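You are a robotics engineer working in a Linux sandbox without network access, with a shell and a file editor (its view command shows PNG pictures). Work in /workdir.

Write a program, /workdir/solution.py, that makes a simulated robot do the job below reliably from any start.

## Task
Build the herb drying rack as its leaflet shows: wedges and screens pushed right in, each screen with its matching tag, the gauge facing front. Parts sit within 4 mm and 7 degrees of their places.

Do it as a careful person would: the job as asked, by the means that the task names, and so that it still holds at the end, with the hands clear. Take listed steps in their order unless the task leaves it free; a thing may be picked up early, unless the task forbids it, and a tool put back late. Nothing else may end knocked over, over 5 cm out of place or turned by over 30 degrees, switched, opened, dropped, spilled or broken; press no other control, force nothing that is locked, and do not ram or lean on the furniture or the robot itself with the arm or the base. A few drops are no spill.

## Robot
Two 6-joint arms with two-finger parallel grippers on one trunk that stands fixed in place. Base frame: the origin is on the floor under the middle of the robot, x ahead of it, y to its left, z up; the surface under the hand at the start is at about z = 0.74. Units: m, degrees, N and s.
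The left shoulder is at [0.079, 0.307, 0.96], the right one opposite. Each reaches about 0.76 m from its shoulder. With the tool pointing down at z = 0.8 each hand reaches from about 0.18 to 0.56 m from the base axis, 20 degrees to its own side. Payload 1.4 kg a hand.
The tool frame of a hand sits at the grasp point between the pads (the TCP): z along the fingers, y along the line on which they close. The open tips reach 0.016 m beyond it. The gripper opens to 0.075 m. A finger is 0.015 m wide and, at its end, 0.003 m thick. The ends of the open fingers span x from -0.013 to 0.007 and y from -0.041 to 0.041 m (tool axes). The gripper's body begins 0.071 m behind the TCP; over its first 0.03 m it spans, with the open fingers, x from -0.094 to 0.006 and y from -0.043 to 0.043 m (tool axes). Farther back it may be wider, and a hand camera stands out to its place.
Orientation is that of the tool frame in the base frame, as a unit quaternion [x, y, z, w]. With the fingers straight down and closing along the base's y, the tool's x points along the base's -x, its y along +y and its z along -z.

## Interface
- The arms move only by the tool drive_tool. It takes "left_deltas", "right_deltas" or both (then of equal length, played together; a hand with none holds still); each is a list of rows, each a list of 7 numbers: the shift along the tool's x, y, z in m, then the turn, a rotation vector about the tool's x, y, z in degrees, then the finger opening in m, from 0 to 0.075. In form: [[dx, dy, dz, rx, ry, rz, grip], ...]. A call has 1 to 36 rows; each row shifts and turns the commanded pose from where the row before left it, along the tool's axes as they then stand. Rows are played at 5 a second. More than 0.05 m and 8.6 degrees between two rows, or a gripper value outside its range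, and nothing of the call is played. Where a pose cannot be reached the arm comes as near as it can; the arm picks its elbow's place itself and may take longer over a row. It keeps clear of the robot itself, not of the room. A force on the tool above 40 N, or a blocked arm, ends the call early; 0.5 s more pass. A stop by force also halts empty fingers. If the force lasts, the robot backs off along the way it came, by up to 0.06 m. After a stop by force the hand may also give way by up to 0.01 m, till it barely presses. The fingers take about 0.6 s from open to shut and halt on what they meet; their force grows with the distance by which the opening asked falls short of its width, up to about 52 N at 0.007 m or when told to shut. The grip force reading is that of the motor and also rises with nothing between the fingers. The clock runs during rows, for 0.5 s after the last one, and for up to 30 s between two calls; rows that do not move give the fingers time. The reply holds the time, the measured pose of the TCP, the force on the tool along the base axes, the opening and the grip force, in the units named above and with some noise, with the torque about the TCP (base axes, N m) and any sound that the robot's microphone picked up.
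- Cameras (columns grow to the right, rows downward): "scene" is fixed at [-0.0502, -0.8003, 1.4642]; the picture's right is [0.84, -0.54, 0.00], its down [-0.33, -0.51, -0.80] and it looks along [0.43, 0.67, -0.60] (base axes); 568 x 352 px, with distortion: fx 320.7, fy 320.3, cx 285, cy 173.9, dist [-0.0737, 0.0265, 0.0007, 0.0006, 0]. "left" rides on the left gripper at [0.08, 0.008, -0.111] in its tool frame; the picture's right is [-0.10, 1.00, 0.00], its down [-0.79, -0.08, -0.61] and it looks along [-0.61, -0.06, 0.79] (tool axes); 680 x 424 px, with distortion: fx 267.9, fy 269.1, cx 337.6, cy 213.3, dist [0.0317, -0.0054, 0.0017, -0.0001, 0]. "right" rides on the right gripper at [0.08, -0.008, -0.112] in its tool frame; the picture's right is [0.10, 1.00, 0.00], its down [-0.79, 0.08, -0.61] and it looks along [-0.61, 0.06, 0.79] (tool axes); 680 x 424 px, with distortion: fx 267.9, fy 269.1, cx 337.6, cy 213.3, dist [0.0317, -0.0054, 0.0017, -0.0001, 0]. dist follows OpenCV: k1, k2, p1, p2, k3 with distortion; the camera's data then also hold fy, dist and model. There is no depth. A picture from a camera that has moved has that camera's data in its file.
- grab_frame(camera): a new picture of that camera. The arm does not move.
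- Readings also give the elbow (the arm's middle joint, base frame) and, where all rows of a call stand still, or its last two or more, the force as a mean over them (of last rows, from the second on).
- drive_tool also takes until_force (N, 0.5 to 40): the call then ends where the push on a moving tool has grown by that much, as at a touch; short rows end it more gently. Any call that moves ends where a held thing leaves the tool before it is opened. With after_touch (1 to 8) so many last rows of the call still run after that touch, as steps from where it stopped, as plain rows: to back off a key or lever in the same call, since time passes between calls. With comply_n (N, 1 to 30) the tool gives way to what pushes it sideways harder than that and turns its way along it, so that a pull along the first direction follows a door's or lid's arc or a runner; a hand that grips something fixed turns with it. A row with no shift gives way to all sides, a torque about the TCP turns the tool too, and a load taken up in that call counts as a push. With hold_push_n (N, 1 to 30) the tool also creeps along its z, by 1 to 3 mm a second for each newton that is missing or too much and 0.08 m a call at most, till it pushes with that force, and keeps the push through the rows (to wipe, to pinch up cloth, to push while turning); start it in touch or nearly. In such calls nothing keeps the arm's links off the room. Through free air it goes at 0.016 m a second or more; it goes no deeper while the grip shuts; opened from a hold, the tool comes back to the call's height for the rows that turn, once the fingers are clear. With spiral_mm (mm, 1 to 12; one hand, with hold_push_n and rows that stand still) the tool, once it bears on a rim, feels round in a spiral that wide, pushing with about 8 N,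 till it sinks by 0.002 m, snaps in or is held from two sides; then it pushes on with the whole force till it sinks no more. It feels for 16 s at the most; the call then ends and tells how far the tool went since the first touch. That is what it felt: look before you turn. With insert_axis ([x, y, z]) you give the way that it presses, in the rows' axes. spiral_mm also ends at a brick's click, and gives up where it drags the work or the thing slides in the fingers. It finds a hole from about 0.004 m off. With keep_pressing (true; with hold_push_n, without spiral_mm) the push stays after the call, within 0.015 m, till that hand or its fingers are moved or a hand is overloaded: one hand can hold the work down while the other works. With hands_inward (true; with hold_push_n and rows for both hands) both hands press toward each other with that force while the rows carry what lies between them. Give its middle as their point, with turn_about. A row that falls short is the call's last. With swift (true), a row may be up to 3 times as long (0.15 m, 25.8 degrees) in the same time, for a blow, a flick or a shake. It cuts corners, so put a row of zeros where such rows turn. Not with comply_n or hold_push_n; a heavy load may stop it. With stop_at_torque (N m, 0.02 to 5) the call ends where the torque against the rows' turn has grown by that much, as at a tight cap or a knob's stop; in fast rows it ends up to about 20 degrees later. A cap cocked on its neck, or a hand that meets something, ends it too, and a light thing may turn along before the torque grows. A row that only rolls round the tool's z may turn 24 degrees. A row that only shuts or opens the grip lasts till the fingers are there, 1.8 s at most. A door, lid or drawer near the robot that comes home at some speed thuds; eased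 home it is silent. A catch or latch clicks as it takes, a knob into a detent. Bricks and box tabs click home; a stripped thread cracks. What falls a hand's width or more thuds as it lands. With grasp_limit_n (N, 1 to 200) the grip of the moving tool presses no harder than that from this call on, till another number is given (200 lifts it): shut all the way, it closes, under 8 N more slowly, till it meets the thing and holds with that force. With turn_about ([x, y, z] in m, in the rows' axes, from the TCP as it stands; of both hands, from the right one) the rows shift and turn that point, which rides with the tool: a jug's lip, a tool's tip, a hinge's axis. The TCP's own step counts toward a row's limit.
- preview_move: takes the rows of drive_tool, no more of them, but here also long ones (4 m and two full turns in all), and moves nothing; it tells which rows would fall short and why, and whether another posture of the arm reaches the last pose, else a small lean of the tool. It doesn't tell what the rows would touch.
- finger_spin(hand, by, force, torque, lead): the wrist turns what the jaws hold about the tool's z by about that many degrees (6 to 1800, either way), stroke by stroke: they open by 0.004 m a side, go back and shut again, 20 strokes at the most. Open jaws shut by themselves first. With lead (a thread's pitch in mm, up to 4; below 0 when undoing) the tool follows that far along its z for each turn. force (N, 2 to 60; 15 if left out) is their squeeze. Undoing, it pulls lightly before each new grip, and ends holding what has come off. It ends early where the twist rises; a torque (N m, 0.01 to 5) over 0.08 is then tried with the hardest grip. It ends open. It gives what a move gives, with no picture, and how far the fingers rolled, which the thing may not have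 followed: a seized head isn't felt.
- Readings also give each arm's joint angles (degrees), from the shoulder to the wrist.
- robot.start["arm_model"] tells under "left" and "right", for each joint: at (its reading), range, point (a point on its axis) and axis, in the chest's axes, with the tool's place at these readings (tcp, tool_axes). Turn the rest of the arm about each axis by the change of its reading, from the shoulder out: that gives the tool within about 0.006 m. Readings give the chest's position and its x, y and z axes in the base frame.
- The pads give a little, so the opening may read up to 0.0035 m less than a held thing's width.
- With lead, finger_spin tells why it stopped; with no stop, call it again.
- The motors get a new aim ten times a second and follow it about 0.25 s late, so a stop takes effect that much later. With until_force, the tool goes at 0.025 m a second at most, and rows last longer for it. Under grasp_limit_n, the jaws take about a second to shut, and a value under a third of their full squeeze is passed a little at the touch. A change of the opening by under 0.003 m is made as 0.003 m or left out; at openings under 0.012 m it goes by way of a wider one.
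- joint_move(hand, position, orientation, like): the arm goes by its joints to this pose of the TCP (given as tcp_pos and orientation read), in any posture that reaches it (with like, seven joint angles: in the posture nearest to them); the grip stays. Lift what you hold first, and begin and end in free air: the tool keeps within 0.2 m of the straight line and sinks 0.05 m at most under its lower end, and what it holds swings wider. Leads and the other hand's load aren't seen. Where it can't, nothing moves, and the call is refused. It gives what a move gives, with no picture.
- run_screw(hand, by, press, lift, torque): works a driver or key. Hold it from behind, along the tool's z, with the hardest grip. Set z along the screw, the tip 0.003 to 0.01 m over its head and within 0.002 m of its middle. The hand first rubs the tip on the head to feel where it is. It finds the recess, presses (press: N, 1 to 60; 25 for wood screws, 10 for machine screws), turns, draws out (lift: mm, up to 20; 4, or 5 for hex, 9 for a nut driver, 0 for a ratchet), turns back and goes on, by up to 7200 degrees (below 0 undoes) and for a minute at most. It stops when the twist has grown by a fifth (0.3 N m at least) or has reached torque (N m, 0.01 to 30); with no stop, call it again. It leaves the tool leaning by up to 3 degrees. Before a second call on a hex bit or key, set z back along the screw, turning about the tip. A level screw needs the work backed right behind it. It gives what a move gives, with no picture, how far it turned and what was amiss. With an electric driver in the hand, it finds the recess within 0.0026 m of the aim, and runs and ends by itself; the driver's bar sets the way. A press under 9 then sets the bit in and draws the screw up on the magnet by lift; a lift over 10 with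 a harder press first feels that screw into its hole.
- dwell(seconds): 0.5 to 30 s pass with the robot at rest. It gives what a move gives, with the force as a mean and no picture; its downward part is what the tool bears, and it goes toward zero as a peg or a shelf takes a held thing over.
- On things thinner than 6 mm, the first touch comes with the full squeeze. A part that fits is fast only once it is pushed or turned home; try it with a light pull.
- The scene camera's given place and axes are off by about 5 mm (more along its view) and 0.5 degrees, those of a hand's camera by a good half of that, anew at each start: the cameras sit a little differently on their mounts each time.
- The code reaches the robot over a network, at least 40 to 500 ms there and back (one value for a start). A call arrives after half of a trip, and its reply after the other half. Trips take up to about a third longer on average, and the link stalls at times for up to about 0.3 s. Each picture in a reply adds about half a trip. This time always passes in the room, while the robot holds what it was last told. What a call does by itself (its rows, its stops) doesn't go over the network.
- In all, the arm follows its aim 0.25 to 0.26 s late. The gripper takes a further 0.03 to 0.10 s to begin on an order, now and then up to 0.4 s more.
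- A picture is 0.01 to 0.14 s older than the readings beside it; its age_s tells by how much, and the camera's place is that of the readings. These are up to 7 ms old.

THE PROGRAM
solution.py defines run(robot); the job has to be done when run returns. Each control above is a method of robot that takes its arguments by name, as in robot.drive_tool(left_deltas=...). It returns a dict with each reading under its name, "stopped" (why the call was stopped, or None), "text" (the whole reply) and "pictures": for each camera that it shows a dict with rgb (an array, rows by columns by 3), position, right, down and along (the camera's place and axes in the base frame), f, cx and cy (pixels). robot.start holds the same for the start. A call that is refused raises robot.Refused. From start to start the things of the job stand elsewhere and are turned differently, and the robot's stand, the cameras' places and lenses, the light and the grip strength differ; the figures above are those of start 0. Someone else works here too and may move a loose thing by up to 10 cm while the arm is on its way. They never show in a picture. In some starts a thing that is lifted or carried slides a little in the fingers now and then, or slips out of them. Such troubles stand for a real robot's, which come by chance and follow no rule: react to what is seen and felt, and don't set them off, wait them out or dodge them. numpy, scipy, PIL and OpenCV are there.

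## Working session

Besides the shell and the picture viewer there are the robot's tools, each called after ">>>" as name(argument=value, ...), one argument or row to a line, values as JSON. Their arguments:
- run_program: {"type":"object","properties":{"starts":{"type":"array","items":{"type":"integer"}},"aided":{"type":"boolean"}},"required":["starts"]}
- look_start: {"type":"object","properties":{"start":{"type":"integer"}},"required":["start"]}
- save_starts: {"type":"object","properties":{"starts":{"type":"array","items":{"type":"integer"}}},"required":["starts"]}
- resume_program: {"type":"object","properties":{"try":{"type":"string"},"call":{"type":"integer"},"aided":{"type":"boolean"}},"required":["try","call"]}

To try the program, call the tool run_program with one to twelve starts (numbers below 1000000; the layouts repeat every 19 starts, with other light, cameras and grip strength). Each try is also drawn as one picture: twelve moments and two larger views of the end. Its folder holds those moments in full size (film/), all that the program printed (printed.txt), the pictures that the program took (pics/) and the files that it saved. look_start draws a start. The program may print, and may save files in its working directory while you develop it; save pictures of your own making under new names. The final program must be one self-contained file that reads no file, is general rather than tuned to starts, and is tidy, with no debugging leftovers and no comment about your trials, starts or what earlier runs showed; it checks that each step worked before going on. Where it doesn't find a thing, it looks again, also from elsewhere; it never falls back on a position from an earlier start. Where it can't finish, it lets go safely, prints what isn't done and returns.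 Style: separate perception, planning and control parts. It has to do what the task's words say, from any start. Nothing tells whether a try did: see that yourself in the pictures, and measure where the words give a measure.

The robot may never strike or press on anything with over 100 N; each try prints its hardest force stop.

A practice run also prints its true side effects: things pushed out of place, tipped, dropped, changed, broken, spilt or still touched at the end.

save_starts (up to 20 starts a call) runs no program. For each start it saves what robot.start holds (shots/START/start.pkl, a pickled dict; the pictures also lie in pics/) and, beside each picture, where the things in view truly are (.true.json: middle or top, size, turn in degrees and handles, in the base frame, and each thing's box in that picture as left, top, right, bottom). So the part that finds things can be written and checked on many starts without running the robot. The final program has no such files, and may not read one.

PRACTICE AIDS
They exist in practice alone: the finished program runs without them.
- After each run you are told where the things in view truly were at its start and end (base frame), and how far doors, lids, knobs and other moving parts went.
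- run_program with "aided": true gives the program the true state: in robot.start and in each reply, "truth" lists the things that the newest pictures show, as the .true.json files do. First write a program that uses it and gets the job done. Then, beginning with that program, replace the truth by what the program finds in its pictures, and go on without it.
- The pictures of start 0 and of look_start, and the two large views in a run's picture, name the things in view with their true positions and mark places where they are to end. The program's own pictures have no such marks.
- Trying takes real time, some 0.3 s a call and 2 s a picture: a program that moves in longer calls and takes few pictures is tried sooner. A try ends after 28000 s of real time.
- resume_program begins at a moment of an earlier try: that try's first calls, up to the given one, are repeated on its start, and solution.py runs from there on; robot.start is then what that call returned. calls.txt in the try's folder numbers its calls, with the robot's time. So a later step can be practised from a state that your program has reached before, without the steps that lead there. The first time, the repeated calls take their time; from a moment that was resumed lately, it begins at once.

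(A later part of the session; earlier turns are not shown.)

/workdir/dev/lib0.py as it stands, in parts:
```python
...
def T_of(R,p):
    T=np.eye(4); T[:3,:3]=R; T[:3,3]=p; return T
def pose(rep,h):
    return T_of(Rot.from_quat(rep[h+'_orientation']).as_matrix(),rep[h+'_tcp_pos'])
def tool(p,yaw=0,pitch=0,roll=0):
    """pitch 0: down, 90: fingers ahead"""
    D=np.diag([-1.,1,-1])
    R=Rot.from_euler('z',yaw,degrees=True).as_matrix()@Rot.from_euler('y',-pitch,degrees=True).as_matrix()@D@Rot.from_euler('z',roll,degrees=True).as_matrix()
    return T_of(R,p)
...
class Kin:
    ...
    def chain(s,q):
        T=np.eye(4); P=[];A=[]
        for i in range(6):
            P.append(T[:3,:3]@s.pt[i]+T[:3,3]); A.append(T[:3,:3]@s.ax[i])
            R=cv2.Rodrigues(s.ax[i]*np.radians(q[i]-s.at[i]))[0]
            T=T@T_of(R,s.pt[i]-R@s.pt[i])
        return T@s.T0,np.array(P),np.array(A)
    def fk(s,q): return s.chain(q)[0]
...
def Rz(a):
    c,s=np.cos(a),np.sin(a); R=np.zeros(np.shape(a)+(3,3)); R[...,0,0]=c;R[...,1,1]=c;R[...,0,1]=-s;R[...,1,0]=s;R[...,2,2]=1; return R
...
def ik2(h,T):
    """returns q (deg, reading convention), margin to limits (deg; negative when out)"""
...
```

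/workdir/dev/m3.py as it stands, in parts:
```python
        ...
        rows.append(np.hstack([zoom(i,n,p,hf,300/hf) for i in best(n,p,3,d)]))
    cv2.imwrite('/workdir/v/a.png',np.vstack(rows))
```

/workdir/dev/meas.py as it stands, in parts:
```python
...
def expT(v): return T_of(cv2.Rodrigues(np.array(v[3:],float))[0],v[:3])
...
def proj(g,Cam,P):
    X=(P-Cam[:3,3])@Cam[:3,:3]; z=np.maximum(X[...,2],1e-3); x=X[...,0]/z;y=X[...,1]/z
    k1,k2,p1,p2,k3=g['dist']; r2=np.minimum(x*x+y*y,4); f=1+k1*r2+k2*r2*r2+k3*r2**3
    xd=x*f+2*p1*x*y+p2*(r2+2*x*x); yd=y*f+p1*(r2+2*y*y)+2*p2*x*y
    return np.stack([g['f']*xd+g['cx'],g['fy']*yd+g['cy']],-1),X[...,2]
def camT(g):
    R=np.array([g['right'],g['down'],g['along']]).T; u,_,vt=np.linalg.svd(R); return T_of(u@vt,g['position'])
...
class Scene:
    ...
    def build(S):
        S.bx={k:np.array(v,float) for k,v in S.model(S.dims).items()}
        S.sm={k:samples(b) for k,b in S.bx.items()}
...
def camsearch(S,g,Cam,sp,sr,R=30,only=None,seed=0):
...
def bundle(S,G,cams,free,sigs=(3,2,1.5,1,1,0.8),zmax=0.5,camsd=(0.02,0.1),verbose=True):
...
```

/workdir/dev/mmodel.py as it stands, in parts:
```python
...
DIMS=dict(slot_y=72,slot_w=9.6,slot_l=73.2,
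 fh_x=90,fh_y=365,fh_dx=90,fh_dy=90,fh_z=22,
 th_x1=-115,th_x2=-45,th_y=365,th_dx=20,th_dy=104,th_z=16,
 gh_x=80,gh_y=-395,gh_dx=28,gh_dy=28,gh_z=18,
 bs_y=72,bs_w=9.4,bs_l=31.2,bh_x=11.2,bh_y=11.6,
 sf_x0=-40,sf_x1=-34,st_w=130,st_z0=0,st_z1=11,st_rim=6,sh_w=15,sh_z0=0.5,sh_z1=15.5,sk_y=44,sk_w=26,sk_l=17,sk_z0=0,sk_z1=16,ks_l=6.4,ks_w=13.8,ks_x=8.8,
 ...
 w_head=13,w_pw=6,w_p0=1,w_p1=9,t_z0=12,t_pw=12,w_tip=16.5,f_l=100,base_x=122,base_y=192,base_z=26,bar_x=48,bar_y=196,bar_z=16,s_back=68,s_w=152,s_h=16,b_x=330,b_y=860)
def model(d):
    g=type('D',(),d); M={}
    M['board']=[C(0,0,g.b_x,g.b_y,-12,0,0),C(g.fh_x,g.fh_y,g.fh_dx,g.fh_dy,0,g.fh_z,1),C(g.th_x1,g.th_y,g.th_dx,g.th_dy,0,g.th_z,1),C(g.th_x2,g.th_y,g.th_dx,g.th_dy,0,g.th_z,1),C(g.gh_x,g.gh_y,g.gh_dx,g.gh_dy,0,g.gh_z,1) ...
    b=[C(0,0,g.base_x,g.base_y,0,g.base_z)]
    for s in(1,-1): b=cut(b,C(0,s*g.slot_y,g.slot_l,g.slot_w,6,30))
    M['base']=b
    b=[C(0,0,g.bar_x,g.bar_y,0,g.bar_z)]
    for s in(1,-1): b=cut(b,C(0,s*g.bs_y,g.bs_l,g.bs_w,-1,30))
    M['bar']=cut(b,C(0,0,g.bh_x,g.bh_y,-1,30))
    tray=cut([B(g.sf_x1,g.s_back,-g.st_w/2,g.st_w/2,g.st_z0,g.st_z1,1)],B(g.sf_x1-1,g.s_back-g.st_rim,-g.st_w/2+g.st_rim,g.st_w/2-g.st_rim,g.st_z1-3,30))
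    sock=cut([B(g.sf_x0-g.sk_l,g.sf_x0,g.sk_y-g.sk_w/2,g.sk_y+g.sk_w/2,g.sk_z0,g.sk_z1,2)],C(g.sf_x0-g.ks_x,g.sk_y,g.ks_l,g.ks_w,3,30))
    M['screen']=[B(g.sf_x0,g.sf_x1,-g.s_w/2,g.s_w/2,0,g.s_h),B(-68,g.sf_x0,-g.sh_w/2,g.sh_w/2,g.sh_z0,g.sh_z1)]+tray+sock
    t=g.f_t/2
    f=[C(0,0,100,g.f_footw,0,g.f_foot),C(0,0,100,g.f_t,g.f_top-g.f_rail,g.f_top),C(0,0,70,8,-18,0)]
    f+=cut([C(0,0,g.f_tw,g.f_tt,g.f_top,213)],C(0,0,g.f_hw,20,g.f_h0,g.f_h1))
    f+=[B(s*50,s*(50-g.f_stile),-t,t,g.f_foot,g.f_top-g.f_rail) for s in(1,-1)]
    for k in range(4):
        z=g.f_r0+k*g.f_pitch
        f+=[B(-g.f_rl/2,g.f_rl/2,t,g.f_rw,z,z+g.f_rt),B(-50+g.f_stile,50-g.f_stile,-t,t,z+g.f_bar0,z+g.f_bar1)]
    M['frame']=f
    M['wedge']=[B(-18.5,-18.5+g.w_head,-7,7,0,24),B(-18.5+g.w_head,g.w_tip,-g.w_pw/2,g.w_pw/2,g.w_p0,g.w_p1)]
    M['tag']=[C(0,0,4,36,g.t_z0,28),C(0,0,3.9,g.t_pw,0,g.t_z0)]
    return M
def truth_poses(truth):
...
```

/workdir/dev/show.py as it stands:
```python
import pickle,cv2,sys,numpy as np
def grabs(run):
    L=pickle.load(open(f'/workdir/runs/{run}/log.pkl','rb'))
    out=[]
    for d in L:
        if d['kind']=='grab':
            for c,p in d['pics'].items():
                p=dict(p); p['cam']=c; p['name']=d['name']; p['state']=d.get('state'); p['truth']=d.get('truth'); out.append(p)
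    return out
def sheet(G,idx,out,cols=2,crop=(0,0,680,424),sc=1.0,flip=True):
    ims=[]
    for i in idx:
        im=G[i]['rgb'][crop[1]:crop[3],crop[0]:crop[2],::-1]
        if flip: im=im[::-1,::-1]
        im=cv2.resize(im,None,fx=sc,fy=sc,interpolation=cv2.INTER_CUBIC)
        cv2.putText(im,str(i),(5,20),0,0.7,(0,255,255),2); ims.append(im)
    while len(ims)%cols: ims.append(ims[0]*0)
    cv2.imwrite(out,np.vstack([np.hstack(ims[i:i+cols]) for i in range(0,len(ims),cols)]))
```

```bash
cd /workdir/dev; export OMP_NUM_THREADS=1 OPENBLAS_NUM_THREADS=1 GAM=2.2; python3 - <<'E'
s=open('mmodel.py').read()
s=s.replace("def model(d)","""DIMS.update(slot_w=10.8,slot_l=74,bs_w=10,bs_l=32,bh_x=11.8,bh_y=11.8,st_w=132,st_z1=12,sh_w=14.6,ks_l=7,ks_w=15,f_t=7.6,f_footw=17.4,f_top=178,f_rt=6,f_rl=92,f_hw=7.6,f_h0=193.5,f_h1=204.2,w_p0=0.3,w_p1=7.8,w_tip=16,base_x=120,base_y=190,s_back=67.2,s_w=151.6)
def model(d)""")
open('mmodel.py','w').write(s)
E
cat > m5.py <<'E'
from mmodel import *
import json,sys
for st,runs in [(int(a),b.split(',')) for a,b in zip(sys.argv[1::2],sys.argv[2::2])]:
    G=[g for r in runs for g in grabs(r) if g['cam']!='scene' and g['name'] not in('leaf','hand','handshut','shut','hand30','30')]
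    truth=json.load(open(f'/workdir/shots/{st}/pics/000_scene.true.json'))['things']
    S=Scene(model,DIMS,truth_poses(truth)); S.build()
    cams=[];keep=[]
    for i,g in enumerate(G):
        c=camT(g)
        try:
            c1,sc=camsearch(S,g,c,0.006,2.5); c1,sc=camsearch(S,g,c1,0.003,1,12)
        except Exception as ex: print(i,ex); continue
        cams.append(c1); keep.append(g); g['score']=sc
    G=keep
    cams=bundle(S,G,cams,[],(3,2,1.5,1,0.8))
    pickle.dump((S.dims,S.poses,cams,[{k:v for k,v in g.items() if k!='log'} for g in G]),open(f'/workdir/v/c{st}.pkl','wb'))
    print(st,np.round(sorted(g['score'] for g in G)[:8]))
E
(python3 m5.py 0 003_start0,004_start0 > /tmp/o1 & python3 m5.py 2 006_start2 6 006_start6 12 006_start12 > /tmp/o2; wait); cat /tmp/o1 /tmp/o2
cat > k1.py <<'E'
from mmodel import *
from lib0 import Kin,pose,ik2
from scipy.optimize import least_squares
np.set_printoptions(precision=2,suppress=True,linewidth=200)
def load(st,h):
    dims,poses,cams,G=pickle.load(open(f'/workdir/v/c{st}.pkl','rb'))
    K=Kin(pickle.load(open(f'/workdir/shots/{st}/start.pkl','rb'))['arm_model'][h])
    idx=[i for i,g in enumerate(G) if g['cam']==h]
    X=np.linalg.inv(pose(G[idx[0]]['state'],h))@camT(G[idx[0]])
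    Xs=[np.linalg.inv(pose(G[i]['state'],h))@camT(G[i]) for i in idx]
    X=T_of(Rot.from_matrix([x[:3,:3] for x in Xs]).mean().as_matrix(),np.mean([x[:3,3] for x in Xs],0))
    Q=np.array([ik2(h,camT(G[i])@np.linalg.inv(X))[0] for i in idx])
    return K,X,Q,[cams[i] for i in idx],[G[i] for i in idx]
def torque(K,q):
    T,P,A=K.chain(q); g=np.array([0,0,-9.81])
    W=P[5]; com=[(1,1.0,(P[1]+P[2])/2),(2,0.9,(P[2]+P[3])/2),(3,0.45,(P[3]+P[4])/2),(4,0.4,W),(5,0.6,T[:3,:3]@[-0.04,0,-0.09]+T[:3,3])]
    return np.array([sum(m*A[j]@np.cross(c-P[j],g) for l,m,c in com if l>=j) for j in range(6)])
def fit(st,h,mode):
    K,X,Q,C,G=load(st,h); tau=np.array([torque(K,q) for q in Q]); dq=np.sign(np.diff(Q,axis=0,prepend=Q[:1]))
    def res(x):
        o=[]
        for q,c,t,d in zip(Q,C,tau,dq):
            qq=q+x[:6]
            if 's' in mode: qq=qq+x[12:18]*t
            if 'b' in mode: qq=qq+x[18:24]*np.tanh(t/0.05)
            if 'd' in mode: qq=qq+x[24:30]*d
            if 'g' in mode: qq=qq+x[30:36]*(q-Q.mean(0))/57
            P=K.fk(qq)@X@expT(np.r_[x[6:9]*1e-3,np.radians(x[9:12])])
            if 'w' in mode: P=expT(np.r_[x[36:39]*1e-3,np.radians(x[39:42])])@P
            pt=np.array([0,-0.02,0.14,1])
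            o.append(np.r_[((c@pt)-(P@pt))[:3]*1e3,Rot.from_matrix(c[:3,:3]@P[:3,:3].T).as_rotvec(degrees=True)*3])
        return np.r_[np.ravel(o),x*0.05]
    r=least_squares(res,np.zeros(42),loss='soft_l1',f_scale=0.7); R=r.fun[:-42].reshape(-1,6)/[1,1,1,3,3,3]
    print(st,h,mode,'med',1.48*np.median(np.abs(R),0),'p90',np.percentile(np.abs(R),90,axis=0),'\n     off',r.x[:6],'mount',r.x[6:12],*[(k,r.x[i:i+6]) for k,i in(('s',12),('b',18),('d',24),('g',30),('w',36)) if k in mode])
    return R,Q,tau,dq,r.x
if __name__=='__main__':
  for st in (0,2):
    for h in('left','right'):
        for mode in('','s','sb','sbd'): fit(st,h,mode)
E
python3 k1.py
```

```text
rms 0.4556287133083692 56238.82669288321 inliers [0.81 0.86 0.89]

0 [59. 60. 61. 61. 61. 63. 63. 64.]
rms 0.5393301373263699 34113.85552551261 inliers [0.61 0.79 0.85]

2 [54. 57. 57. 58. 59. 61. 64. 64.]
rms 0.503423495613602 36793.15726084063 inliers [0.75 0.81 0.87]

6 [56. 59. 62. 62. 65. 65. 65. 66.]
rms 0.4783001081168516 35426.73200350406 inliers [0.47 0.81 0.87]

12 [44. 54. 54. 57. 58. 58. 60. 61.]
0 left  med [0.76 1.07 0.5  0.18 0.14 0.19] p90 [1.79 1.47 2.8  0.58 0.29 0.2 ] 
     off [ 0.24  0.27 -0.23  0.2   1.07 -0.41] mount [-0.02  3.15  1.2  -0.45 -0.35  0.52]
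0 left s med [0.49 0.99 0.51 0.17 0.16 0.2 ] p90 [1.52 1.35 1.4  0.45 0.28 0.22] 
     off [ 0.32 -0.64 -0.19 -0.    1.12 -0.42] mount [ 0.01  2.23  2.06 -0.42 -0.29  0.49] ('s', array([ 0.  ,  0.09,  0.  ,  0.5 ,  0.1 , -1.39]))
0 left sb med [0.5  0.87 0.5  0.19 0.13 0.2 ] p90 [1.38 1.31 1.42 0.44 0.28 0.22] 
     off [ 0.31 -0.32 -0.08 -0.15  1.11 -0.41] mount [ 0.01  2.26  2.   -0.4  -0.31  0.5 ] ('s', array([-0.  ,  0.09, -0.  ,  0.45, -0.32, -0.03])) ('b', array([-0.  , -0.32, -0.08,  0.17,  0.11, -0.1 ]))
0 left sbd med [0.48 0.72 0.54 0.21 0.14 0.12] p90 [1.61 1.25 1.37 0.41 0.24 0.24] 
     off [ 0.32 -0.3  -0.09 -0.12  1.11 -0.43] mount [ 0.02  2.37  1.92 -0.44 -0.28  0.48] ('s', array([ 0.  ,  0.1 , -0.01,  0.44, -0.32,  0.01])) ('b', array([ 0.  , -0.3 , -0.09,  0.17,  0.14,  0.27])) ('d', array([-0.04, -0.02,  0.03,  0.03, -0.01,  0.09]))
0 right  med [2.11 1.68 1.62 0.35 0.29 0.12] p90 [3.19 2.42 2.76 0.62 0.5  0.16] 
     off [ 0.45 -1.06  1.3  -1.58  0.53 -0.64] mount [ 0.3  -0.74  1.64 -0.21  0.83 -1.03]
0 right s med [0.97 1.74 0.37 0.32 0.39 0.13] p90 [2.86 2.59 0.92 0.49 0.51 0.19] 
     off [ 0.5  -2.91  1.99 -1.43  0.6  -0.66] mount [ 0.26 -2.19  3.84 -0.19  0.81 -0.96] ('s', array([-0.  ,  0.17, -0.14,  0.62,  0.71,  1.  ]))
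0 right sb med [0.91 1.79 0.43 0.34 0.37 0.13] p90 [2.85 2.42 0.92 0.51 0.49 0.19] 
     off [ 0.49 -1.45  1.02 -1.55  0.62 -0.62] mount [ 0.3  -2.13  3.71 -0.18  0.87 -0.98] ('s', array([ 0.  ,  0.17, -0.14,  0.44,  0.09,  0.03])) ('b', array([-0.  , -1.45,  1.02,  0.19,  0.11,  0.18]))
0 right sbd med [0.89 1.64 0.39 0.33 0.42 0.12] p90 [2.63 2.64 0.88 0.51 0.5  0.16] 
     off [ 0.48 -1.47  1.03 -1.53  0.61 -0.63] mount [ 0.29 -2.12  3.79 -0.21  0.86 -0.98] ('s', array([-0.  ,  0.17, -0.14,  0.42,  0.18,  0.01])) ('b', array([ 0.  , -1.47,  1.03,  0.21,  0.1 ,  0.11])) ('d', array([-0.02, -0.01, -0.01, -0.05, -0.02,  0.02]))
2 left  med [1.35 0.62 2.78 0.51 0.32 0.19] p90 [2.78 1.32 2.75 0.7  0.48 0.3 ] 
     off [ 0.22 -0.22  0.5  -1.29 -0.04  0.53] mount [-0.85 -0.56 -1.99 -0.43 -0.71  1.  ]
2 left s med [0.83 1.1  0.7  0.41 0.19 0.21] p90 [1.43 1.53 1.24 0.55 0.42 0.23] 
     off [ 0.3  -1.35  0.33 -1.33  0.06  0.56] mount [-0.83 -0.84 -1.52 -0.29 -0.69  0.95] ('s', array([-0.  ,  0.12,  0.07,  0.28, -0.04, -7.  ]))
2 left sb med [0.86 0.99 0.7  0.45 0.25 0.18] p90 [1.46 1.28 1.2  0.56 0.41 0.24] 
     off [ 0.3  -0.67  0.18 -1.34  0.07  0.56] mount [-0.83 -0.83 -1.53 -0.29 -0.71  0.94] ('s', array([ 0.  ,  0.12,  0.07,  0.23, -0.6 , -0.07])) ('b', array([-0.  , -0.67,  0.18,  0.04,  0.11, -0.84]))
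2 left sbd med [0.56 0.82 0.71 0.44 0.24 0.12] p90 [1.46 0.99 1.16 0.55 0.43 0.32] 
     off [ 0.3  -0.62  0.13 -1.33  0.07  0.55] mount [-0.83 -0.68 -1.7  -0.34 -0.7   0.92] ('s', array([ 0.  ,  0.11,  0.09,  0.16,  0.23, -0.09])) ('b', array([-0.  , -0.62,  0.13,  0.05,  0.07, -0.75])) ('d', array([-0.1 , -0.01,  0.04, -0.01, -0.01, -0.05]))
2 right  med [1.94 3.68 0.72 0.51 0.12 0.12] p90 [3.27 4.28 1.57 1.11 0.27 0.18] 
     off [ 0.37  0.78 -1.52  2.3   1.16 -0.48] mount [ 0.2  -1.69 -0.32 -0.51  0.34 -0.75]
2 right s med [1.43 3.73 0.63 0.48 0.28 0.13] p90 [3.18 3.99 0.74 0.85 0.37 0.18] 
     off [ 0.26  1.25 -2.17  1.92  1.1  -0.4 ] mount [ 0.32 -0.75 -1.02 -0.53  0.48 -0.91] ('s', array([ -0.  ,  -0.05,   0.17,   0.43,  -0.72, -11.59]))
2 right sb med [1.63 3.73 0.66 0.49 0.29 0.2 ] p90 [3.14 4.11 0.77 0.75 0.34 0.21] 
     off [ 0.24  0.64 -1.08  1.84  1.11 -0.4 ] mount [ 0.34 -0.59 -1.22 -0.5   0.5  -0.92] ('s', array([ 0.  , -0.05,  0.17,  0.34, -0.97, -0.12])) ('b', array([-0.  ,  0.64, -1.08,  0.04,  0.02, -2.33]))
2 right sbd med [1.33 3.6  0.74 0.45 0.2  0.1 ] p90 [2.82 4.5  0.7  0.74 0.39 0.19] 
     off [ 0.25  0.63 -1.25  1.88  1.2  -0.41] mount [ 0.31 -0.29 -1.25 -0.51  0.53 -0.88] ('s', array([-0.  , -0.04,  0.25,  0.18, -0.69, -0.14])) ('b', array([-0.  ,  0.63, -1.25,  0.05,  0.15, -2.63])) ('d', array([-0.1 ,  0.02,  0.04, -0.04,  0.09, -0.05]))
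```

```bash
cd /workdir/dev; export OMP_NUM_THREADS=1 OPENBLAS_NUM_THREADS=1 GAM=2.2; cat > k2.py <<'E'
from k1 import *
def lin(st,h):
    """linear design: 6-vector errors at a point in front of the camera"""
    K,X,Q,C,G=load(st,h); A=[];Y=[];dq=np.sign(np.diff(Q,axis=0,prepend=Q[:1]))
    for q,c,d in zip(Q,C,dq):
        T,P,Ax=K.chain(q); Cm=T@X; pt=(Cm@[0,-0.02,0.14,1])[:3]; t=torque(K,q)
        rot=lambda a,p:np.r_[np.cross(a,pt-p)*1e3*np.pi/180,a*3]
        tr=lambda a:np.r_[a,0,0,0]
        J=np.array([rot(Ax[j],P[j]) for j in range(6)]); col={}
        col['off']=J; col['mount']=np.array([tr(a) for a in Cm[:3,:3].T]+[rot(a,Cm[:3,3]) for a in Cm[:3,:3].T])
        col['s']=(J*t[:,None])[1:]; col['b']=(J*np.tanh(t/0.03)[:,None])[3:]; col['d']=J*d[:,None]; col['g']=J*((q-Q.mean(0))/57)[:,None]
        col['e']=np.vstack([J*np.sin(np.radians(q))[:,None],J*np.cos(np.radians(q))[:,None]])
        col['w']=np.array([tr(a) for a in np.eye(3)]+[rot(a,P[0]) for a in np.eye(3)])
        u=lambda v:v/np.linalg.norm(v)
        col['l']=np.array([tr(u(P[2]-P[1])),tr(u(P[3]-P[2])),tr(Ax[1]),tr(np.cross(Ax[3],Ax[4])),tr(u(P[1]*[1,1,0]-P[0]*[1,1,0]))])
        col['t']=np.array([rot(np.cross(Ax[0],Ax[1]),P[1]),rot(u(P[2]-P[1]),P[2]),rot(u(np.cross(Ax[1],P[2]-P[1])),P[2]),rot(u(P[3]-P[2]),P[3]),rot(u(np.cross(Ax[1],P[3]-P[2])),P[3]),rot(np.cross(Ax[3],Ax[4]),P[4]),rot(np.cross(Ax[4],Ax[5]),P[5])])
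        A.append(col); Y.append(np.r_[((c@[0,-0.02,0.14,1])[:3]-pt)*1e3,Rot.from_matrix(c[:3,:3]@Cm[:3,:3].T).as_rotvec(degrees=True)*3])
    return A,np.array(Y),Q,G
def solve(A,Y,keys,pr=False):
    M=np.array([np.vstack([a[k] for k in keys]).T for a in A]); w=np.ones(len(Y))
    for it in range(8):
        Mw=(M*w[:,None,None]).reshape(-1,M.shape[2]); H=Mw.T@Mw+0.02*np.eye(M.shape[2]); x=np.linalg.solve(H,Mw.T@(Y*w[:,None]).ravel()); R=Y-M@x
        w=1/np.sqrt(1+(R**2).sum(1)/1.5)
    Hi=np.linalg.inv(H); L=np.array([np.linalg.solve(np.eye(6)-wi**2*m@Hi@m.T,r) for m,r,wi in zip(M,R,w)])
    if pr:
        i=0
        for k in keys: n=len(A[0][k]); print('     ',k,x[i:i+n]); i+=n
    return L/[1,1,1,3,3,3]
if __name__=='__main__':
    D={(st,h):lin(st,h) for st in(0,2,6,12) for h in('left','right')}
    for ex in ('','s','w','sw','swb','swd','swg','swe','swl','swt','swbd','swbdg','swbdl','swbdt','swbde'):
        L=np.vstack([solve(A,Y,['off','mount']+list(ex)) for A,Y,_,_ in D.values()])
        print('%-7s'%ex,'LOO sd',1.48*np.median(np.abs(L),0),'p90',np.percentile(np.abs(L),90,axis=0))
    for k,(A,Y,_,_) in D.items(): print(k); solve(A,Y,['off','mount','s','w','b','d'],True)
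E
python3 k2.py
```

```text
        LOO sd [1.51 1.39 1.34 0.38 0.24 0.17] p90 [3.48 2.47 3.21 0.75 0.49 0.25]
s       LOO sd [1.32 1.43 0.66 0.38 0.27 0.18] p90 [2.91 2.67 1.29 0.62 0.52 0.25]
w       LOO sd [0.67 0.69 0.52 0.15 0.17 0.15] p90 [1.05 1.14 0.84 0.25 0.35 0.22]
sw      LOO sd [0.46 0.65 0.38 0.11 0.14 0.16] p90 [0.92 1.17 0.6  0.17 0.26 0.19]
swb     LOO sd [0.46 0.71 0.36 0.1  0.11 0.15] p90 [0.92 1.04 0.61 0.18 0.24 0.2 ]
swd     LOO sd [0.43 0.44 0.37 0.1  0.12 0.09] p90 [0.8  0.82 0.59 0.19 0.26 0.16]
swg     LOO sd [0.5  0.6  0.37 0.1  0.13 0.16] p90 [1.02 1.11 0.6  0.19 0.26 0.23]
swe     LOO sd [0.52 0.61 0.38 0.1  0.13 0.16] p90 [1.   1.15 0.66 0.18 0.26 0.24]
swl     LOO sd [0.5  0.65 0.35 0.11 0.14 0.15] p90 [0.94 1.15 0.6  0.17 0.25 0.19]
swt     LOO sd [0.48 0.62 0.35 0.12 0.13 0.13] p90 [0.97 1.11 0.62 0.19 0.27 0.21]
swbd    LOO sd [0.49 0.44 0.33 0.09 0.11 0.09] p90 [0.81 0.82 0.59 0.17 0.23 0.17]
swbdg   LOO sd [0.46 0.47 0.34 0.1  0.11 0.1 ] p90 [0.84 0.82 0.62 0.17 0.22 0.19]
swbdl   LOO sd [0.49 0.46 0.33 0.09 0.12 0.09] p90 [0.77 0.84 0.64 0.17 0.21 0.18]
swbdt   LOO sd [0.46 0.45 0.31 0.09 0.1  0.08] p90 [0.86 0.82 0.69 0.18 0.24 0.17]
swbde   LOO sd [0.46 0.45 0.37 0.09 0.11 0.09] p90 [0.83 0.85 0.64 0.17 0.23 0.2 ]
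(0, 'left')
      off [ 0.11  0.57 -0.07 -0.11  0.93 -0.56]
      mount [ 0.16  2.73  1.66 -0.14 -0.22  0.32]
      s [ 0.05  0.01  0.32  0.29 -0.  ]
      w [ 1.34 -1.08 -1.66 -0.04 -1.27 -0.11]
      b [0.15 0.13 0.01]
      d [-0.08 -0.01  0.02  0.01  0.02 -0.  ]
(0, 'right')
      off [ 0.02  0.16 -0.2  -1.43  0.66 -0.98]
      mount [ 0.14 -0.18  2.3  -0.06  1.03 -0.93]
      s [0.05 0.   0.29 0.31 0.  ]
      w [-6.13  3.82 -0.8  -0.11 -0.79  0.02]
      b [ 0.14  0.11 -0.03]
      d [-0.07 -0.02 -0.   -0.    0.    0.  ]
(2, 'left')
      off [ 0.2   0.13 -0.02 -1.2  -0.27  0.92]
      mount [-1.09 -0.58 -0.78 -0.12 -0.69  1.25]
      s [0.06 0.02 0.31 0.8  0.  ]
      w [-2.04  2.25 -1.68  0.1  -1.03 -0.2 ]
      b [0.11 0.07 0.1 ]
      d [-0.13 -0.02  0.    0.   -0.02 -0.03]
(2, 'right')
      off [-0.02  0.85 -0.33  1.66  1.42 -0.91]
      mount [-0.05  0.67 -1.73 -0.51  0.62 -0.49]
      s [ 0.03  0.04  0.25  0.42 -0.  ]
      w [ 5.58  4.27 -2.27 -0.05 -1.25 -0.02]
      b [ 0.13  0.08 -0.05]
      d [-0.07 -0.02  0.   -0.   -0.02 -0.01]
(6, 'left')
      off [ 0.46  0.17  0.14 -1.98  2.4   2.8 ]
      mount [-1.15  0.32 -5.22  0.25  0.09 -0.54]
      s [ 0.05 -0.    0.33  0.48 -0.01]
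      w [-5.56  1.25 -0.95 -0.05 -1.08 -0.46]
      b [0.12 0.07 0.08]
      d [-0.11 -0.01  0.01  0.01  0.   -0.03]
(6, 'right')
      off [ 0.08  0.    0.53 -1.53  1.3  -1.7 ]
      mount [-0.88  2.82 -3.97 -0.06 -0.11  0.2 ]
      s [0.03 0.03 0.23 0.46 0.  ]
      w [-3.65  4.08  1.28 -0.02 -0.68  0.08]
      b [0.08 0.05 0.2 ]
      d [-0.05 -0.01 -0.    0.    0.02  0.  ]
(12, 'left')
      off [-0.14  0.35  0.12 -0.47  0.53  1.26]
      mount [-0.66  4.2   0.28  0.01 -0.28  0.26]
      s [0.07 0.   0.42 0.58 0.01]
      w [-4.1  -2.29 -0.31  0.02 -1.11  0.14]
      b [0.13 0.07 0.15]
      d [-0.11 -0.02  0.01 -0.   -0.06  0.02]
(12, 'right')
      off [-0.19  0.35 -0.05  0.53 -2.76 -0.12]
      mount [ 0.58 -2.49 -1.61 -0.23  0.81 -0.85]
      s [ 0.05  0.    0.38  0.71 -0.  ]
      w [ 4.06 -4.47 -3.3  -0.15 -1.31 -0.19]
      b [0.14 0.06 0.05]
      d [-0.09 -0.02 -0.02 -0.04  0.01  0.02]
```

```bash
cd /workdir/dev; export OMP_NUM_THREADS=1 OPENBLAS_NUM_THREADS=1 GAM=2.2
cat > h1.py <<'E'
from k1 import *
def calibrated(st,h):
    R,Q,tau,dq,x=fit(st,h,'sbw'); K,X,*_=load(st,h)
    def f(T):
        q=ik2(h,T)[0]; t=torque(K,q)
        P=expT(np.r_[x[36:39]*1e-3,np.radians(x[39:42])])@K.fk(q+x[:6]+x[12:18]*t+x[18:24]*np.tanh(t/0.05))
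        return P,P@X@expT(np.r_[x[6:9]*1e-3,np.radians(x[9:12])])
    return f
FL,FR=calibrated(0,'left'),calibrated(0,'right')
G=grabs('005_start0')
def rect(i,ax,off,h0,h1,v0,v1,sc=4,own=False):
    g=G[i]; T=FR(pose(g['state'],'right'))[0]; C=FL(pose(g['state'],'left'))[1]
    u,v=np.meshgrid(np.arange(h0,h1,1/sc),np.arange(v0,v1,1/sc))
    P=np.stack([u,u*0+off,v] if ax=='y' else [u*0+off,u,v],-1)*1e-3@T[:3,:3].T+T[:3,3]
    uv=proj(g,C,P)[0].astype(np.float32); im=cv2.remap(g['rgb'][:,:,::-1].copy(),uv[...,0],uv[...,1],cv2.INTER_CUBIC); im=(255*(im/255.)**0.55).astype(np.uint8)
    for a in range(-200,200,20):
        if h0<=a<h1: cv2.line(im,(int((a-h0)*sc),0),(int((a-h0)*sc),9999),(255,255,0) if a==0 else (0,160,0),1); cv2.putText(im,str(a),(int((a-h0)*sc),12),0,0.4,(0,0,255))
    for a in range(-300,200,20):
        if v0<=a<v1: cv2.line(im,(0,int((a-v0)*sc)),(9999,int((a-v0)*sc)),(255,255,0) if a==0 else (0,160,0),1); cv2.putText(im,str(a),(0,int((a-v0)*sc)),0,0.4,(0,0,255))
    print(i,(np.linalg.inv(T)@C)[:3,3]*1e3)
    return im
a=np.hstack([rect(3,'y',40,-140,40,-120,30),rect(5,'y',0,-140,40,-120,30),rect(7,'x',0,-60,60,-120,30)])
b=np.hstack([rect(3,'y',0,-160,120,-280,20,3),rect(8,'x',0,-100,100,-280,20,3)])
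b=np.pad(b,((0,0),(0,a.shape[1]-b.shape[1]),(0,0)))
cv2.imwrite('/workdir/v/a.png',np.vstack([a,b]))
E
python3 h1.py | grep -v -E "off|med"
```

```text
3 [-14.88 313.42 -85.32]
5 [ 27.02 313.75 -48.43]
7 [336.6   13.47 -50.97]
3 [-14.88 313.42 -85.32]
8 [336.7   11.31 -51.52]
```

View /workdir/v/a.png

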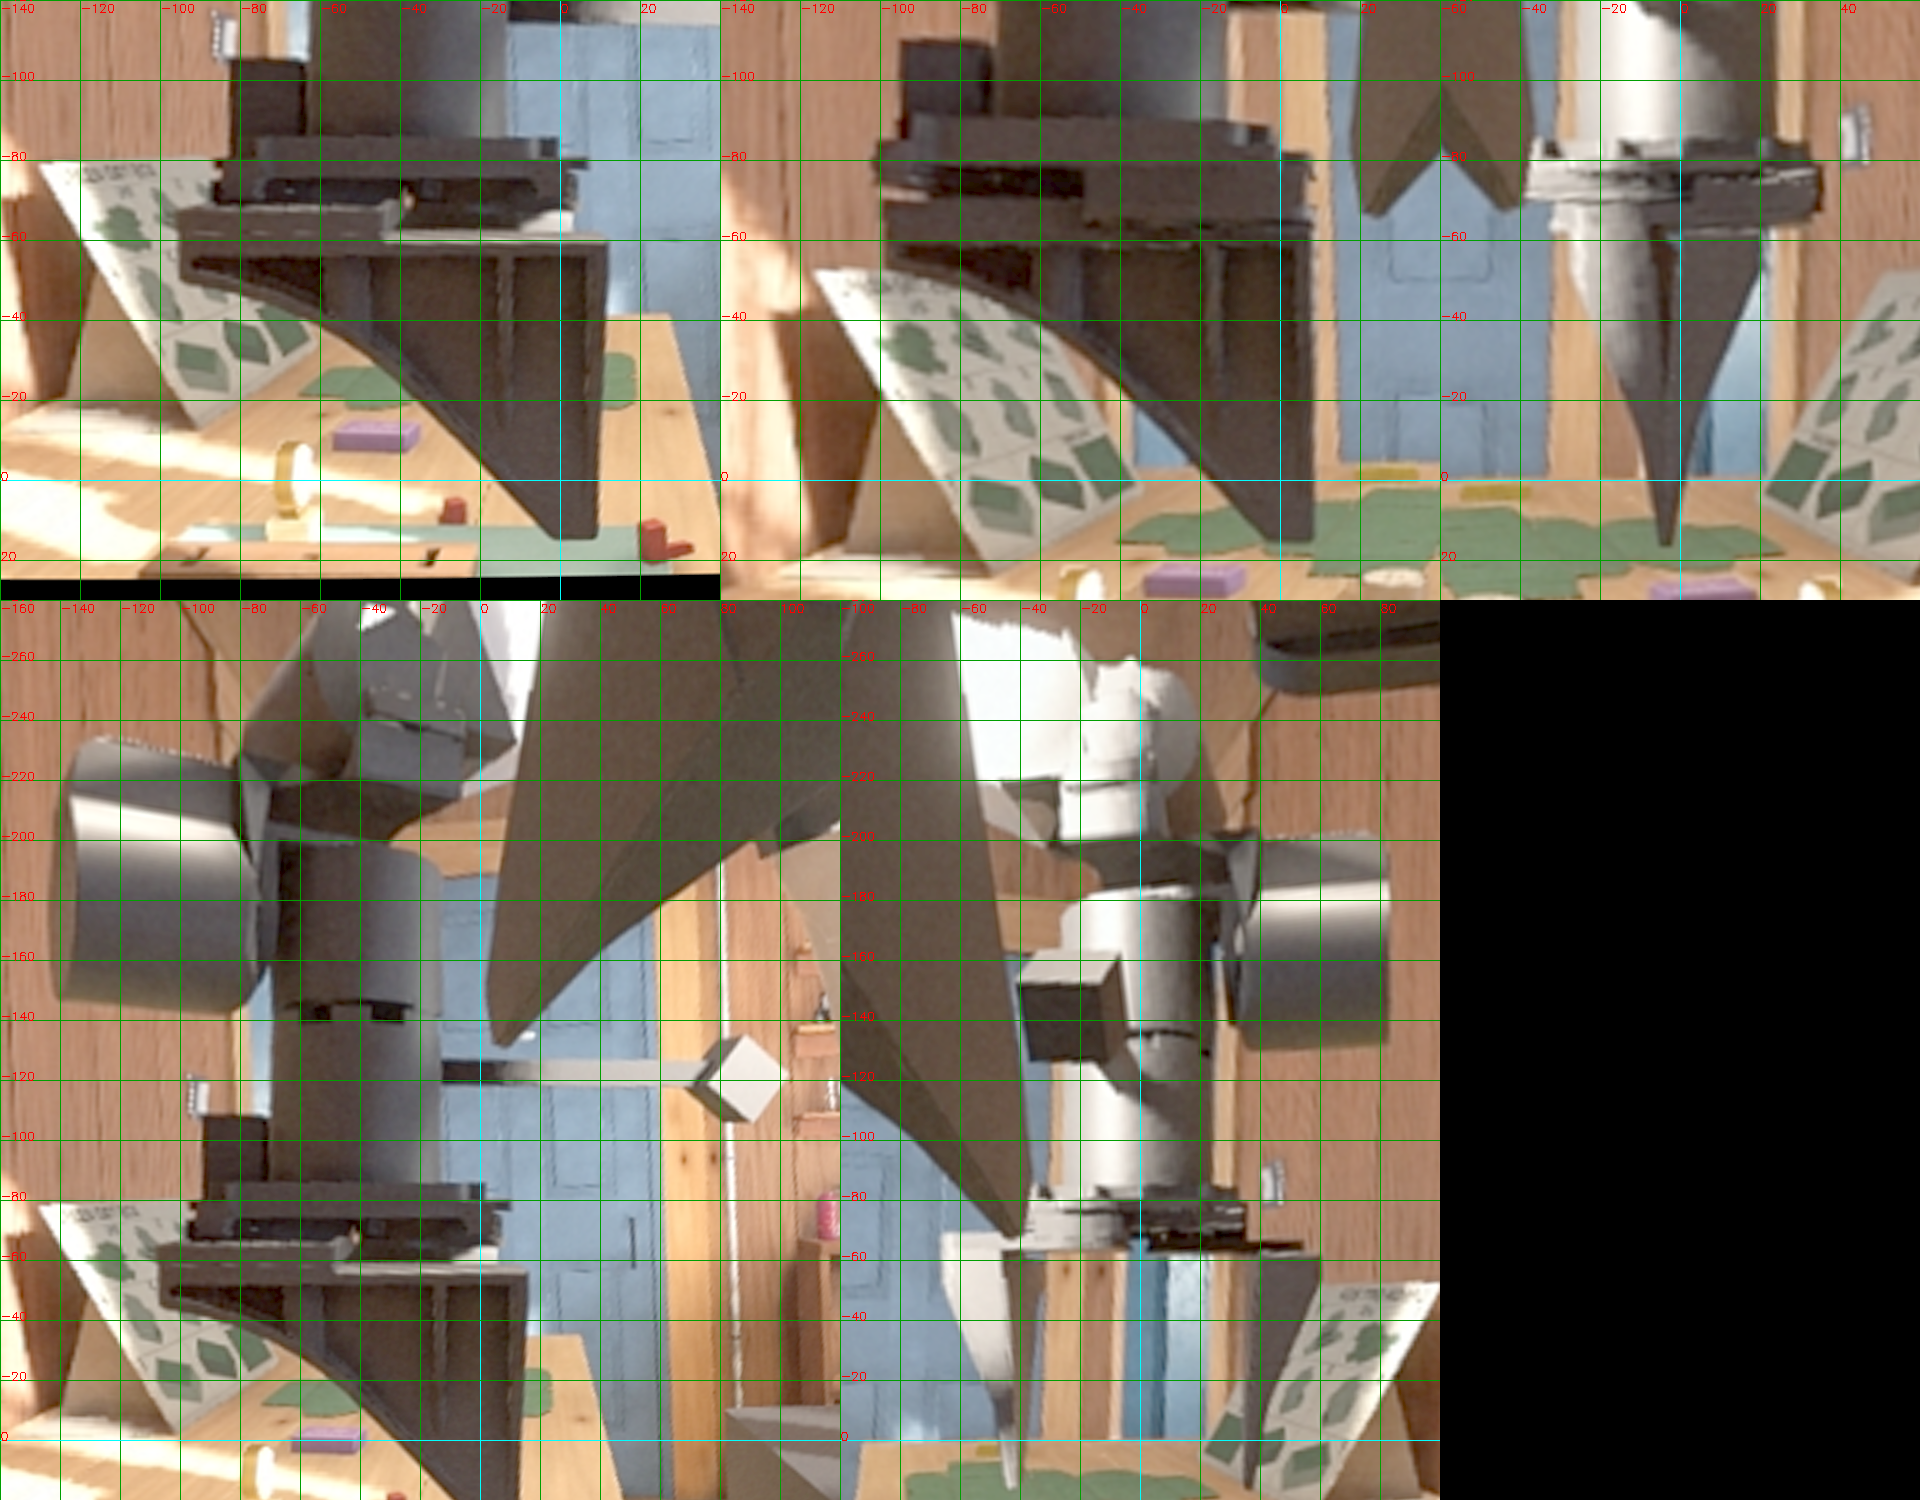

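```bash
cd /workdir/dev
cat > r1.py <<'E'
from lib0 import *
np.set_printoptions(precision=0,suppress=True,linewidth=220)
BO=[(0.452,-0.122,-5),(0.406,-0.108,0),(0.435,-0.058,5),(0.495,-0.036,0),(0.472,0.011,-2),(0.509,-0.094,-2),(0.437,-0.032,0),(0.428,-0.138,-1),(0.481,-0.069,-5),(0.481,-0.048,-6),(0.405,0.048,2),(0.452,-0.074,3),(0.381,-0.126,-5),(0.473,-0.136,-4),(0.445,0.069,1),(0.402,-0.023,0),(0.399,-0.049,6),(0.484,-0.04,-7),(0.414,0,-6),(0.52,-0.14,-7),(0.52,0.07,7),(0.52,-0.14,7),(0.37,0.07,7),(0.37,-0.14,-7)]
TB=np.array([T_of(Rz(np.radians(a)),[x,y,0.752]) for x,y,a in BO])
def show(name,h,Ts):
    m=np.min([ik2(h,TB@T)[1] for T in Ts],0); print('%-28s'%name,h[0],' '.join('%3d'%min(x,99) if x>0 else '  .' for x in m))
if __name__=='__main__':
  print(' '*30,' '.join('%3d'%i for i in range(len(BO))))
  for th in(30,40,50,60,75):
    show('frame pick %d'%th,'left',[tool([0.048,0.365,z],0,th) for z in(0.19,0.23)])
    show('frame R place %d'%th,'left',[tool([0.033,-0.072,z],0,th) for z in(0.19,0.23)])
  for th in(35,45,55):
    for h in('left','right'):
        show('screen place %d'%th,h,[tool([x,0,z],0,th) for z in(0.056,0.175) for x in(-0.11,0.0)])
  for th in(25,35,45,55):
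    show('tag pick %d'%th,'left',[tool([x,y,z],0,th) for z in(0.03,0.06) for x in(-0.12,-0.05) for y in(0.334,0.396)])
    show('tag place %d'%th,'left',[tool([0.005,0.044,z],0,th) for z in(0.075,0.21)])
    show('screen pick %d'%th,'left',[tool([x,0.205,z],0,th) for z in(0.012,0.06) for x in(-0.135,0.025)])
    show('screen pick %d'%th,'right',[tool([x,-0.205,z],0,th) for z in(0.012,0.06) for x in(-0.135,0.025)])
  for th in(35,45,55,65):
    show('wedge %d'%th,'right',[tool([0.07,y,0.245],0,th) for y in(-0.05,0.05)])
    show('gauge %d'%th,'right',[tool([0.07,0,z],0,th) for z in(0.25,0.28)])
  print('bar across width: best margin over hands, tilt, flip, offset')
  for tmax in(20,35,45,60):
    best=np.full(len(BO),-99.)
    for h in('left','right'):
      for yaw in(90,-90):
        for th in np.arange(-tmax,tmax+1,5):
          for y in(-0.05,-0.025,0,0.025,0.05):
            best=np.maximum(best,np.min([ik2(h,TB@tool([0.075,y,z],yaw,th))[1] for z in(0.215,0.255)],0))
    print('%-30s'%tmax,' '.join('%3d'%min(x,99) if x>0 else '  .' for x in best))
  for h in('left','right'):
    for roll in(90,-90):
      for yaw in(-30,0,30):
        show('bar flat yaw %d roll %d'%(yaw,roll),h,[tool([0.06,0,z],yaw,90,roll) for z in(0.212,0.255)])
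E
python3 r1.py
```

```text
                                 0   1   2   3   4   5   6   7   8   9  10  11  12  13  14  15  16  17  18  19  20  21  22  23
frame pick 30                l  29  41  41  27  28  21  37  36  23  22  40  38  40  25  33  41  44  19  34   .  27  29  42  39
frame R place 30             l   .   .   .   .   .   .   .   .   .   .  17   .   .   .  13   .   .   .   .   .   .   .  24   .
frame pick 40                l  37  47  48  36  36  31  44  43  33  32  47  44  46  35  40  48  48  30  41  21  36  37  48  46
frame R place 40             l   .   .   .   .   1   .   .   .   .   .  26   .   .   .  24  11   .   .  20   .   .   .  32   .
frame pick 50                l  44  46  45  43  43  40  50  50  41  40  48  51  48  42  47  45  37  38  48  32  43  44  37  49
frame R place 50             l   .   .   .   .  21   .  14   .   .   .  33   .   .   .  32  22   9   5  29   .  17   .  37   .
frame pick 60                l  51  35  34  50  50  46  42  43  47  46  37  40  37  48  48  35  26  45  47  39  49  50  27  38
frame R place 60             l   .   .  14  15  30   .  25   .  12  19  40   3   7   .  39  30  20  22  36   .  27   .  39   2
frame pick 75                l  39  21  20  41  40  47  28  29  45  47  23  26  23  43  35  21  12  49  33  48  41  39  13  24
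frame R place 75             l  19  23  27  29  39  14  33  12  27  32  34  24  25   7  40  31  24  33  39   .  37   .  27  24
screen place 35              l   .  17  22  18  30   .  28   .  15  20  42  16  18   .  40  34  28  22  37   .  28   .  41  17
screen place 35              r  40  32  41  30  26  33  37  30  34  32  30  40  29  40  21  40  39  30  34  35   .  36  32  26
screen place 45              l  19  25  29  27  37  13  35  15  26  30  40  25  26   8  38  40  34  31  43   .  35   .  38  25
screen place 45              r  32  25  34  37  33  40  43  23  41  38  36  35  23  32  29  44  31  37  39  41  20  34  38  22
screen place 55              l  27  32  35  35  43  24  40  24  33  37  35  32  33  21  32  37  34  38  38  13  42   .  34  32
screen place 55              r  26  19  27  43  40  37  39  16  41  42  38  28  19  25  35  38  25  41  36  35  29  26  38  18
tag pick 25                  l  34  16  15  36  35  43  23  23  40  42  17  21  18  38  28  15   7  44  27  40  36  33   6  19
tag place 25                 l   .  11  18   .  22   .  23   .   .   5  34   8  12   .  33  29  23   8  31   .  19   .  35  10
screen pick 25               l  35  35  30  37  31  29  27  39  35  35  11  36  34  31  20  19  23  35  21  17  33  28   1  35
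screen pick 25               r  18  11  22  33  31  33  20  16  25  26  24  24   2  24  34  14  15  27  18  32  25  31  22   .
tag pick 35                  l  24   6   5  26  25  33  13  13  30  31   8  12   8  28  19   5   .  33  17  44  26  24   .   9
tag place 35                 l  10  22  26  21  31   .  31   9  18  22  42  21  23   .  40  36  32  23  38   .  29   .  45  22
screen pick 35               l  36  28  24  30  21  37  19  37  33  31   2  29  27  38  10  11  18  31  12  28  23  35   .  28
screen pick 35               r   8   1  12  23  22  23  11   7  16  17  16  14   .  14  26   5   5  18  11  22  34  36  14   .
tag pick 45                  l  15   .   .  16  15  23   3   4  20  21   .   2   .  18  11   .   .  24   8  34  16  15   .   0
tag place 45                 l  23  29  33  30  38  18  37  21  28  31  47  29  30  16  46  41  37  32  44   .  37   .  38  29
screen pick 45               l  29  23  18  22  12  34  11  31  25  22   .  22  21  35   1   4  14  22   3  36  15  41   .  22
screen pick 45               r   .   .   3  15  14  14   2   .   7   8   9   5   .   5  19   .   .  10   4  13  33  27   7   .
tag pick 55                  l   7   .   .   8   8  15   .   .  12  14   .   .   .  10   3   .   .  16   1  26   8   7   .   .
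tag place 55                 l  31  36  39  37  45  28  43  29  36  38  39  36  37  26  42  47  42  39  47  19  43   9  31  36
screen pick 55               l  22  18  14  15   6  27   5  26  18  15   .  17  16  28   .   .  11  15   .  36   8  42   .  17
screen pick 55               r   .   .   .   8   8   7   .   .   0   2   3   .   .   .  13   .   .   4   0   6  26  20   2   .
wedge 35                     r  19  27  15   .   .   .   .  27   .   .   .  13  32  16   .  13  21   .   .   .   .   .   .  34
gauge 35                     r  20  27  16   .   .   .   8  27   .   .   .  14  32  17   .  17  22   .   3   .   .   .   .  33
wedge 45                     r  29  35  26   .   .  14  20  35  16   9   .  25  39  27   .  24  30   .  15  17   .  22   8  40
gauge 45                     r  30  35  27   9   .  16  23  35  19  15  13  26  39  28   .  27  31  12  20  18   .  20  16  41
wedge 55                     r  37  42  35  21  14  26  29  42  27  23  20  34  45  36   .  32  38  20  25  28   .  32  22  46
gauge 55                     r  38  42  36  24  20  28  32  42  29  26  25  35  45  36  13  35  39  25  29  29   .  31  27  47
wedge 65                     r  43  48  41  30  25  34  37  48  34  31  29  41  44  42  19  39  44  29  32  36   .  39  30  41
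gauge 65                     r  44  49  43  33  30  36  39  48  37  35  33  42  51  43  25  42  45  33  36  37  12  38  34  49
bar across width: best margin over hands, tilt, flip, offset
20                               .   4   .   .   .   .   .   .   .   .   6   .  11   .   .   5   0   .   1   .   .   .   8  12
35                              11  14   5   .   .   .  11  13   2   6  14   .  18   1  10  12  14   7  12   .   .   .  21  20
45                              16  19  13   .   7   .  15  17  12  11  21  12  27  12  16  20  23   9  23   .   .   .  32  29
60                              22  28  26  12  14   8  21  24  16  17  30  18  34  19  22  29  34  17  32  10  12   .  38  36
bar flat yaw -30 roll 90     l  28  24  22  25  18  28  18  28  26  24   8  25  24  28  10  14  18  23  12  28  19  28   3  24
bar flat yaw 0 roll 90       l  28  25  26  28  26  26  28  27  28  28  17  28  27  24  18  24  22  28  21  16  28   .  13  27
bar flat yaw 30 roll 90      l   .   .   .   7  10   .   2   .   8  10   3   .   .   .   9   0   .  12   8   .  10   .   .   .
bar flat yaw -30 roll -90    l  27  20  17  24  18  28  16  25  25  24   7  21  20  28  11  11  13  24  12  28  19  28   0  20
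bar flat yaw 0 roll -90      l  28  24  22  25  18  28  18  27  26  24   8  25  24  28  10  14  18  24  12  28  19  27   3  25
bar flat yaw 30 roll -90     l   4   .   .   8  12   8   3   .  10  13   4   .   .   4  12   0   .  15  10  11  12   .   .   .
bar flat yaw -30 roll 90     r  14  10  16  14   6  19   8  10  11   8   1  17   6  16   3   4  12   6   .  19  16  19   1   5
bar flat yaw 0 roll 90       r   8   3  10  18  20  16  12   4  15  16  17  10   .   9  23  10   6  17  14  15  28  15  16   .
bar flat yaw 30 roll 90      r   9   4  11  19  18  18  12   6  14  15  14  12   .  12  20   8   7  16  10  17  28  21  13   .
bar flat yaw -30 roll -90    r  11  10  13  12   5  15   6  14   8   6   0  14   4  15   2   3   9   5   .  16   .  28   0   3
bar flat yaw 0 roll -90      r  15  10  17  27  28  23  21  10  23  26  27  17   7  16  28  19  14  27  24  22  28  19  26   6
bar flat yaw 30 roll -90     r   8   3  10  18  20  16  12   4  14  16  17  10   .   9  23   9   6  17  14  15  28  15  16   .
```

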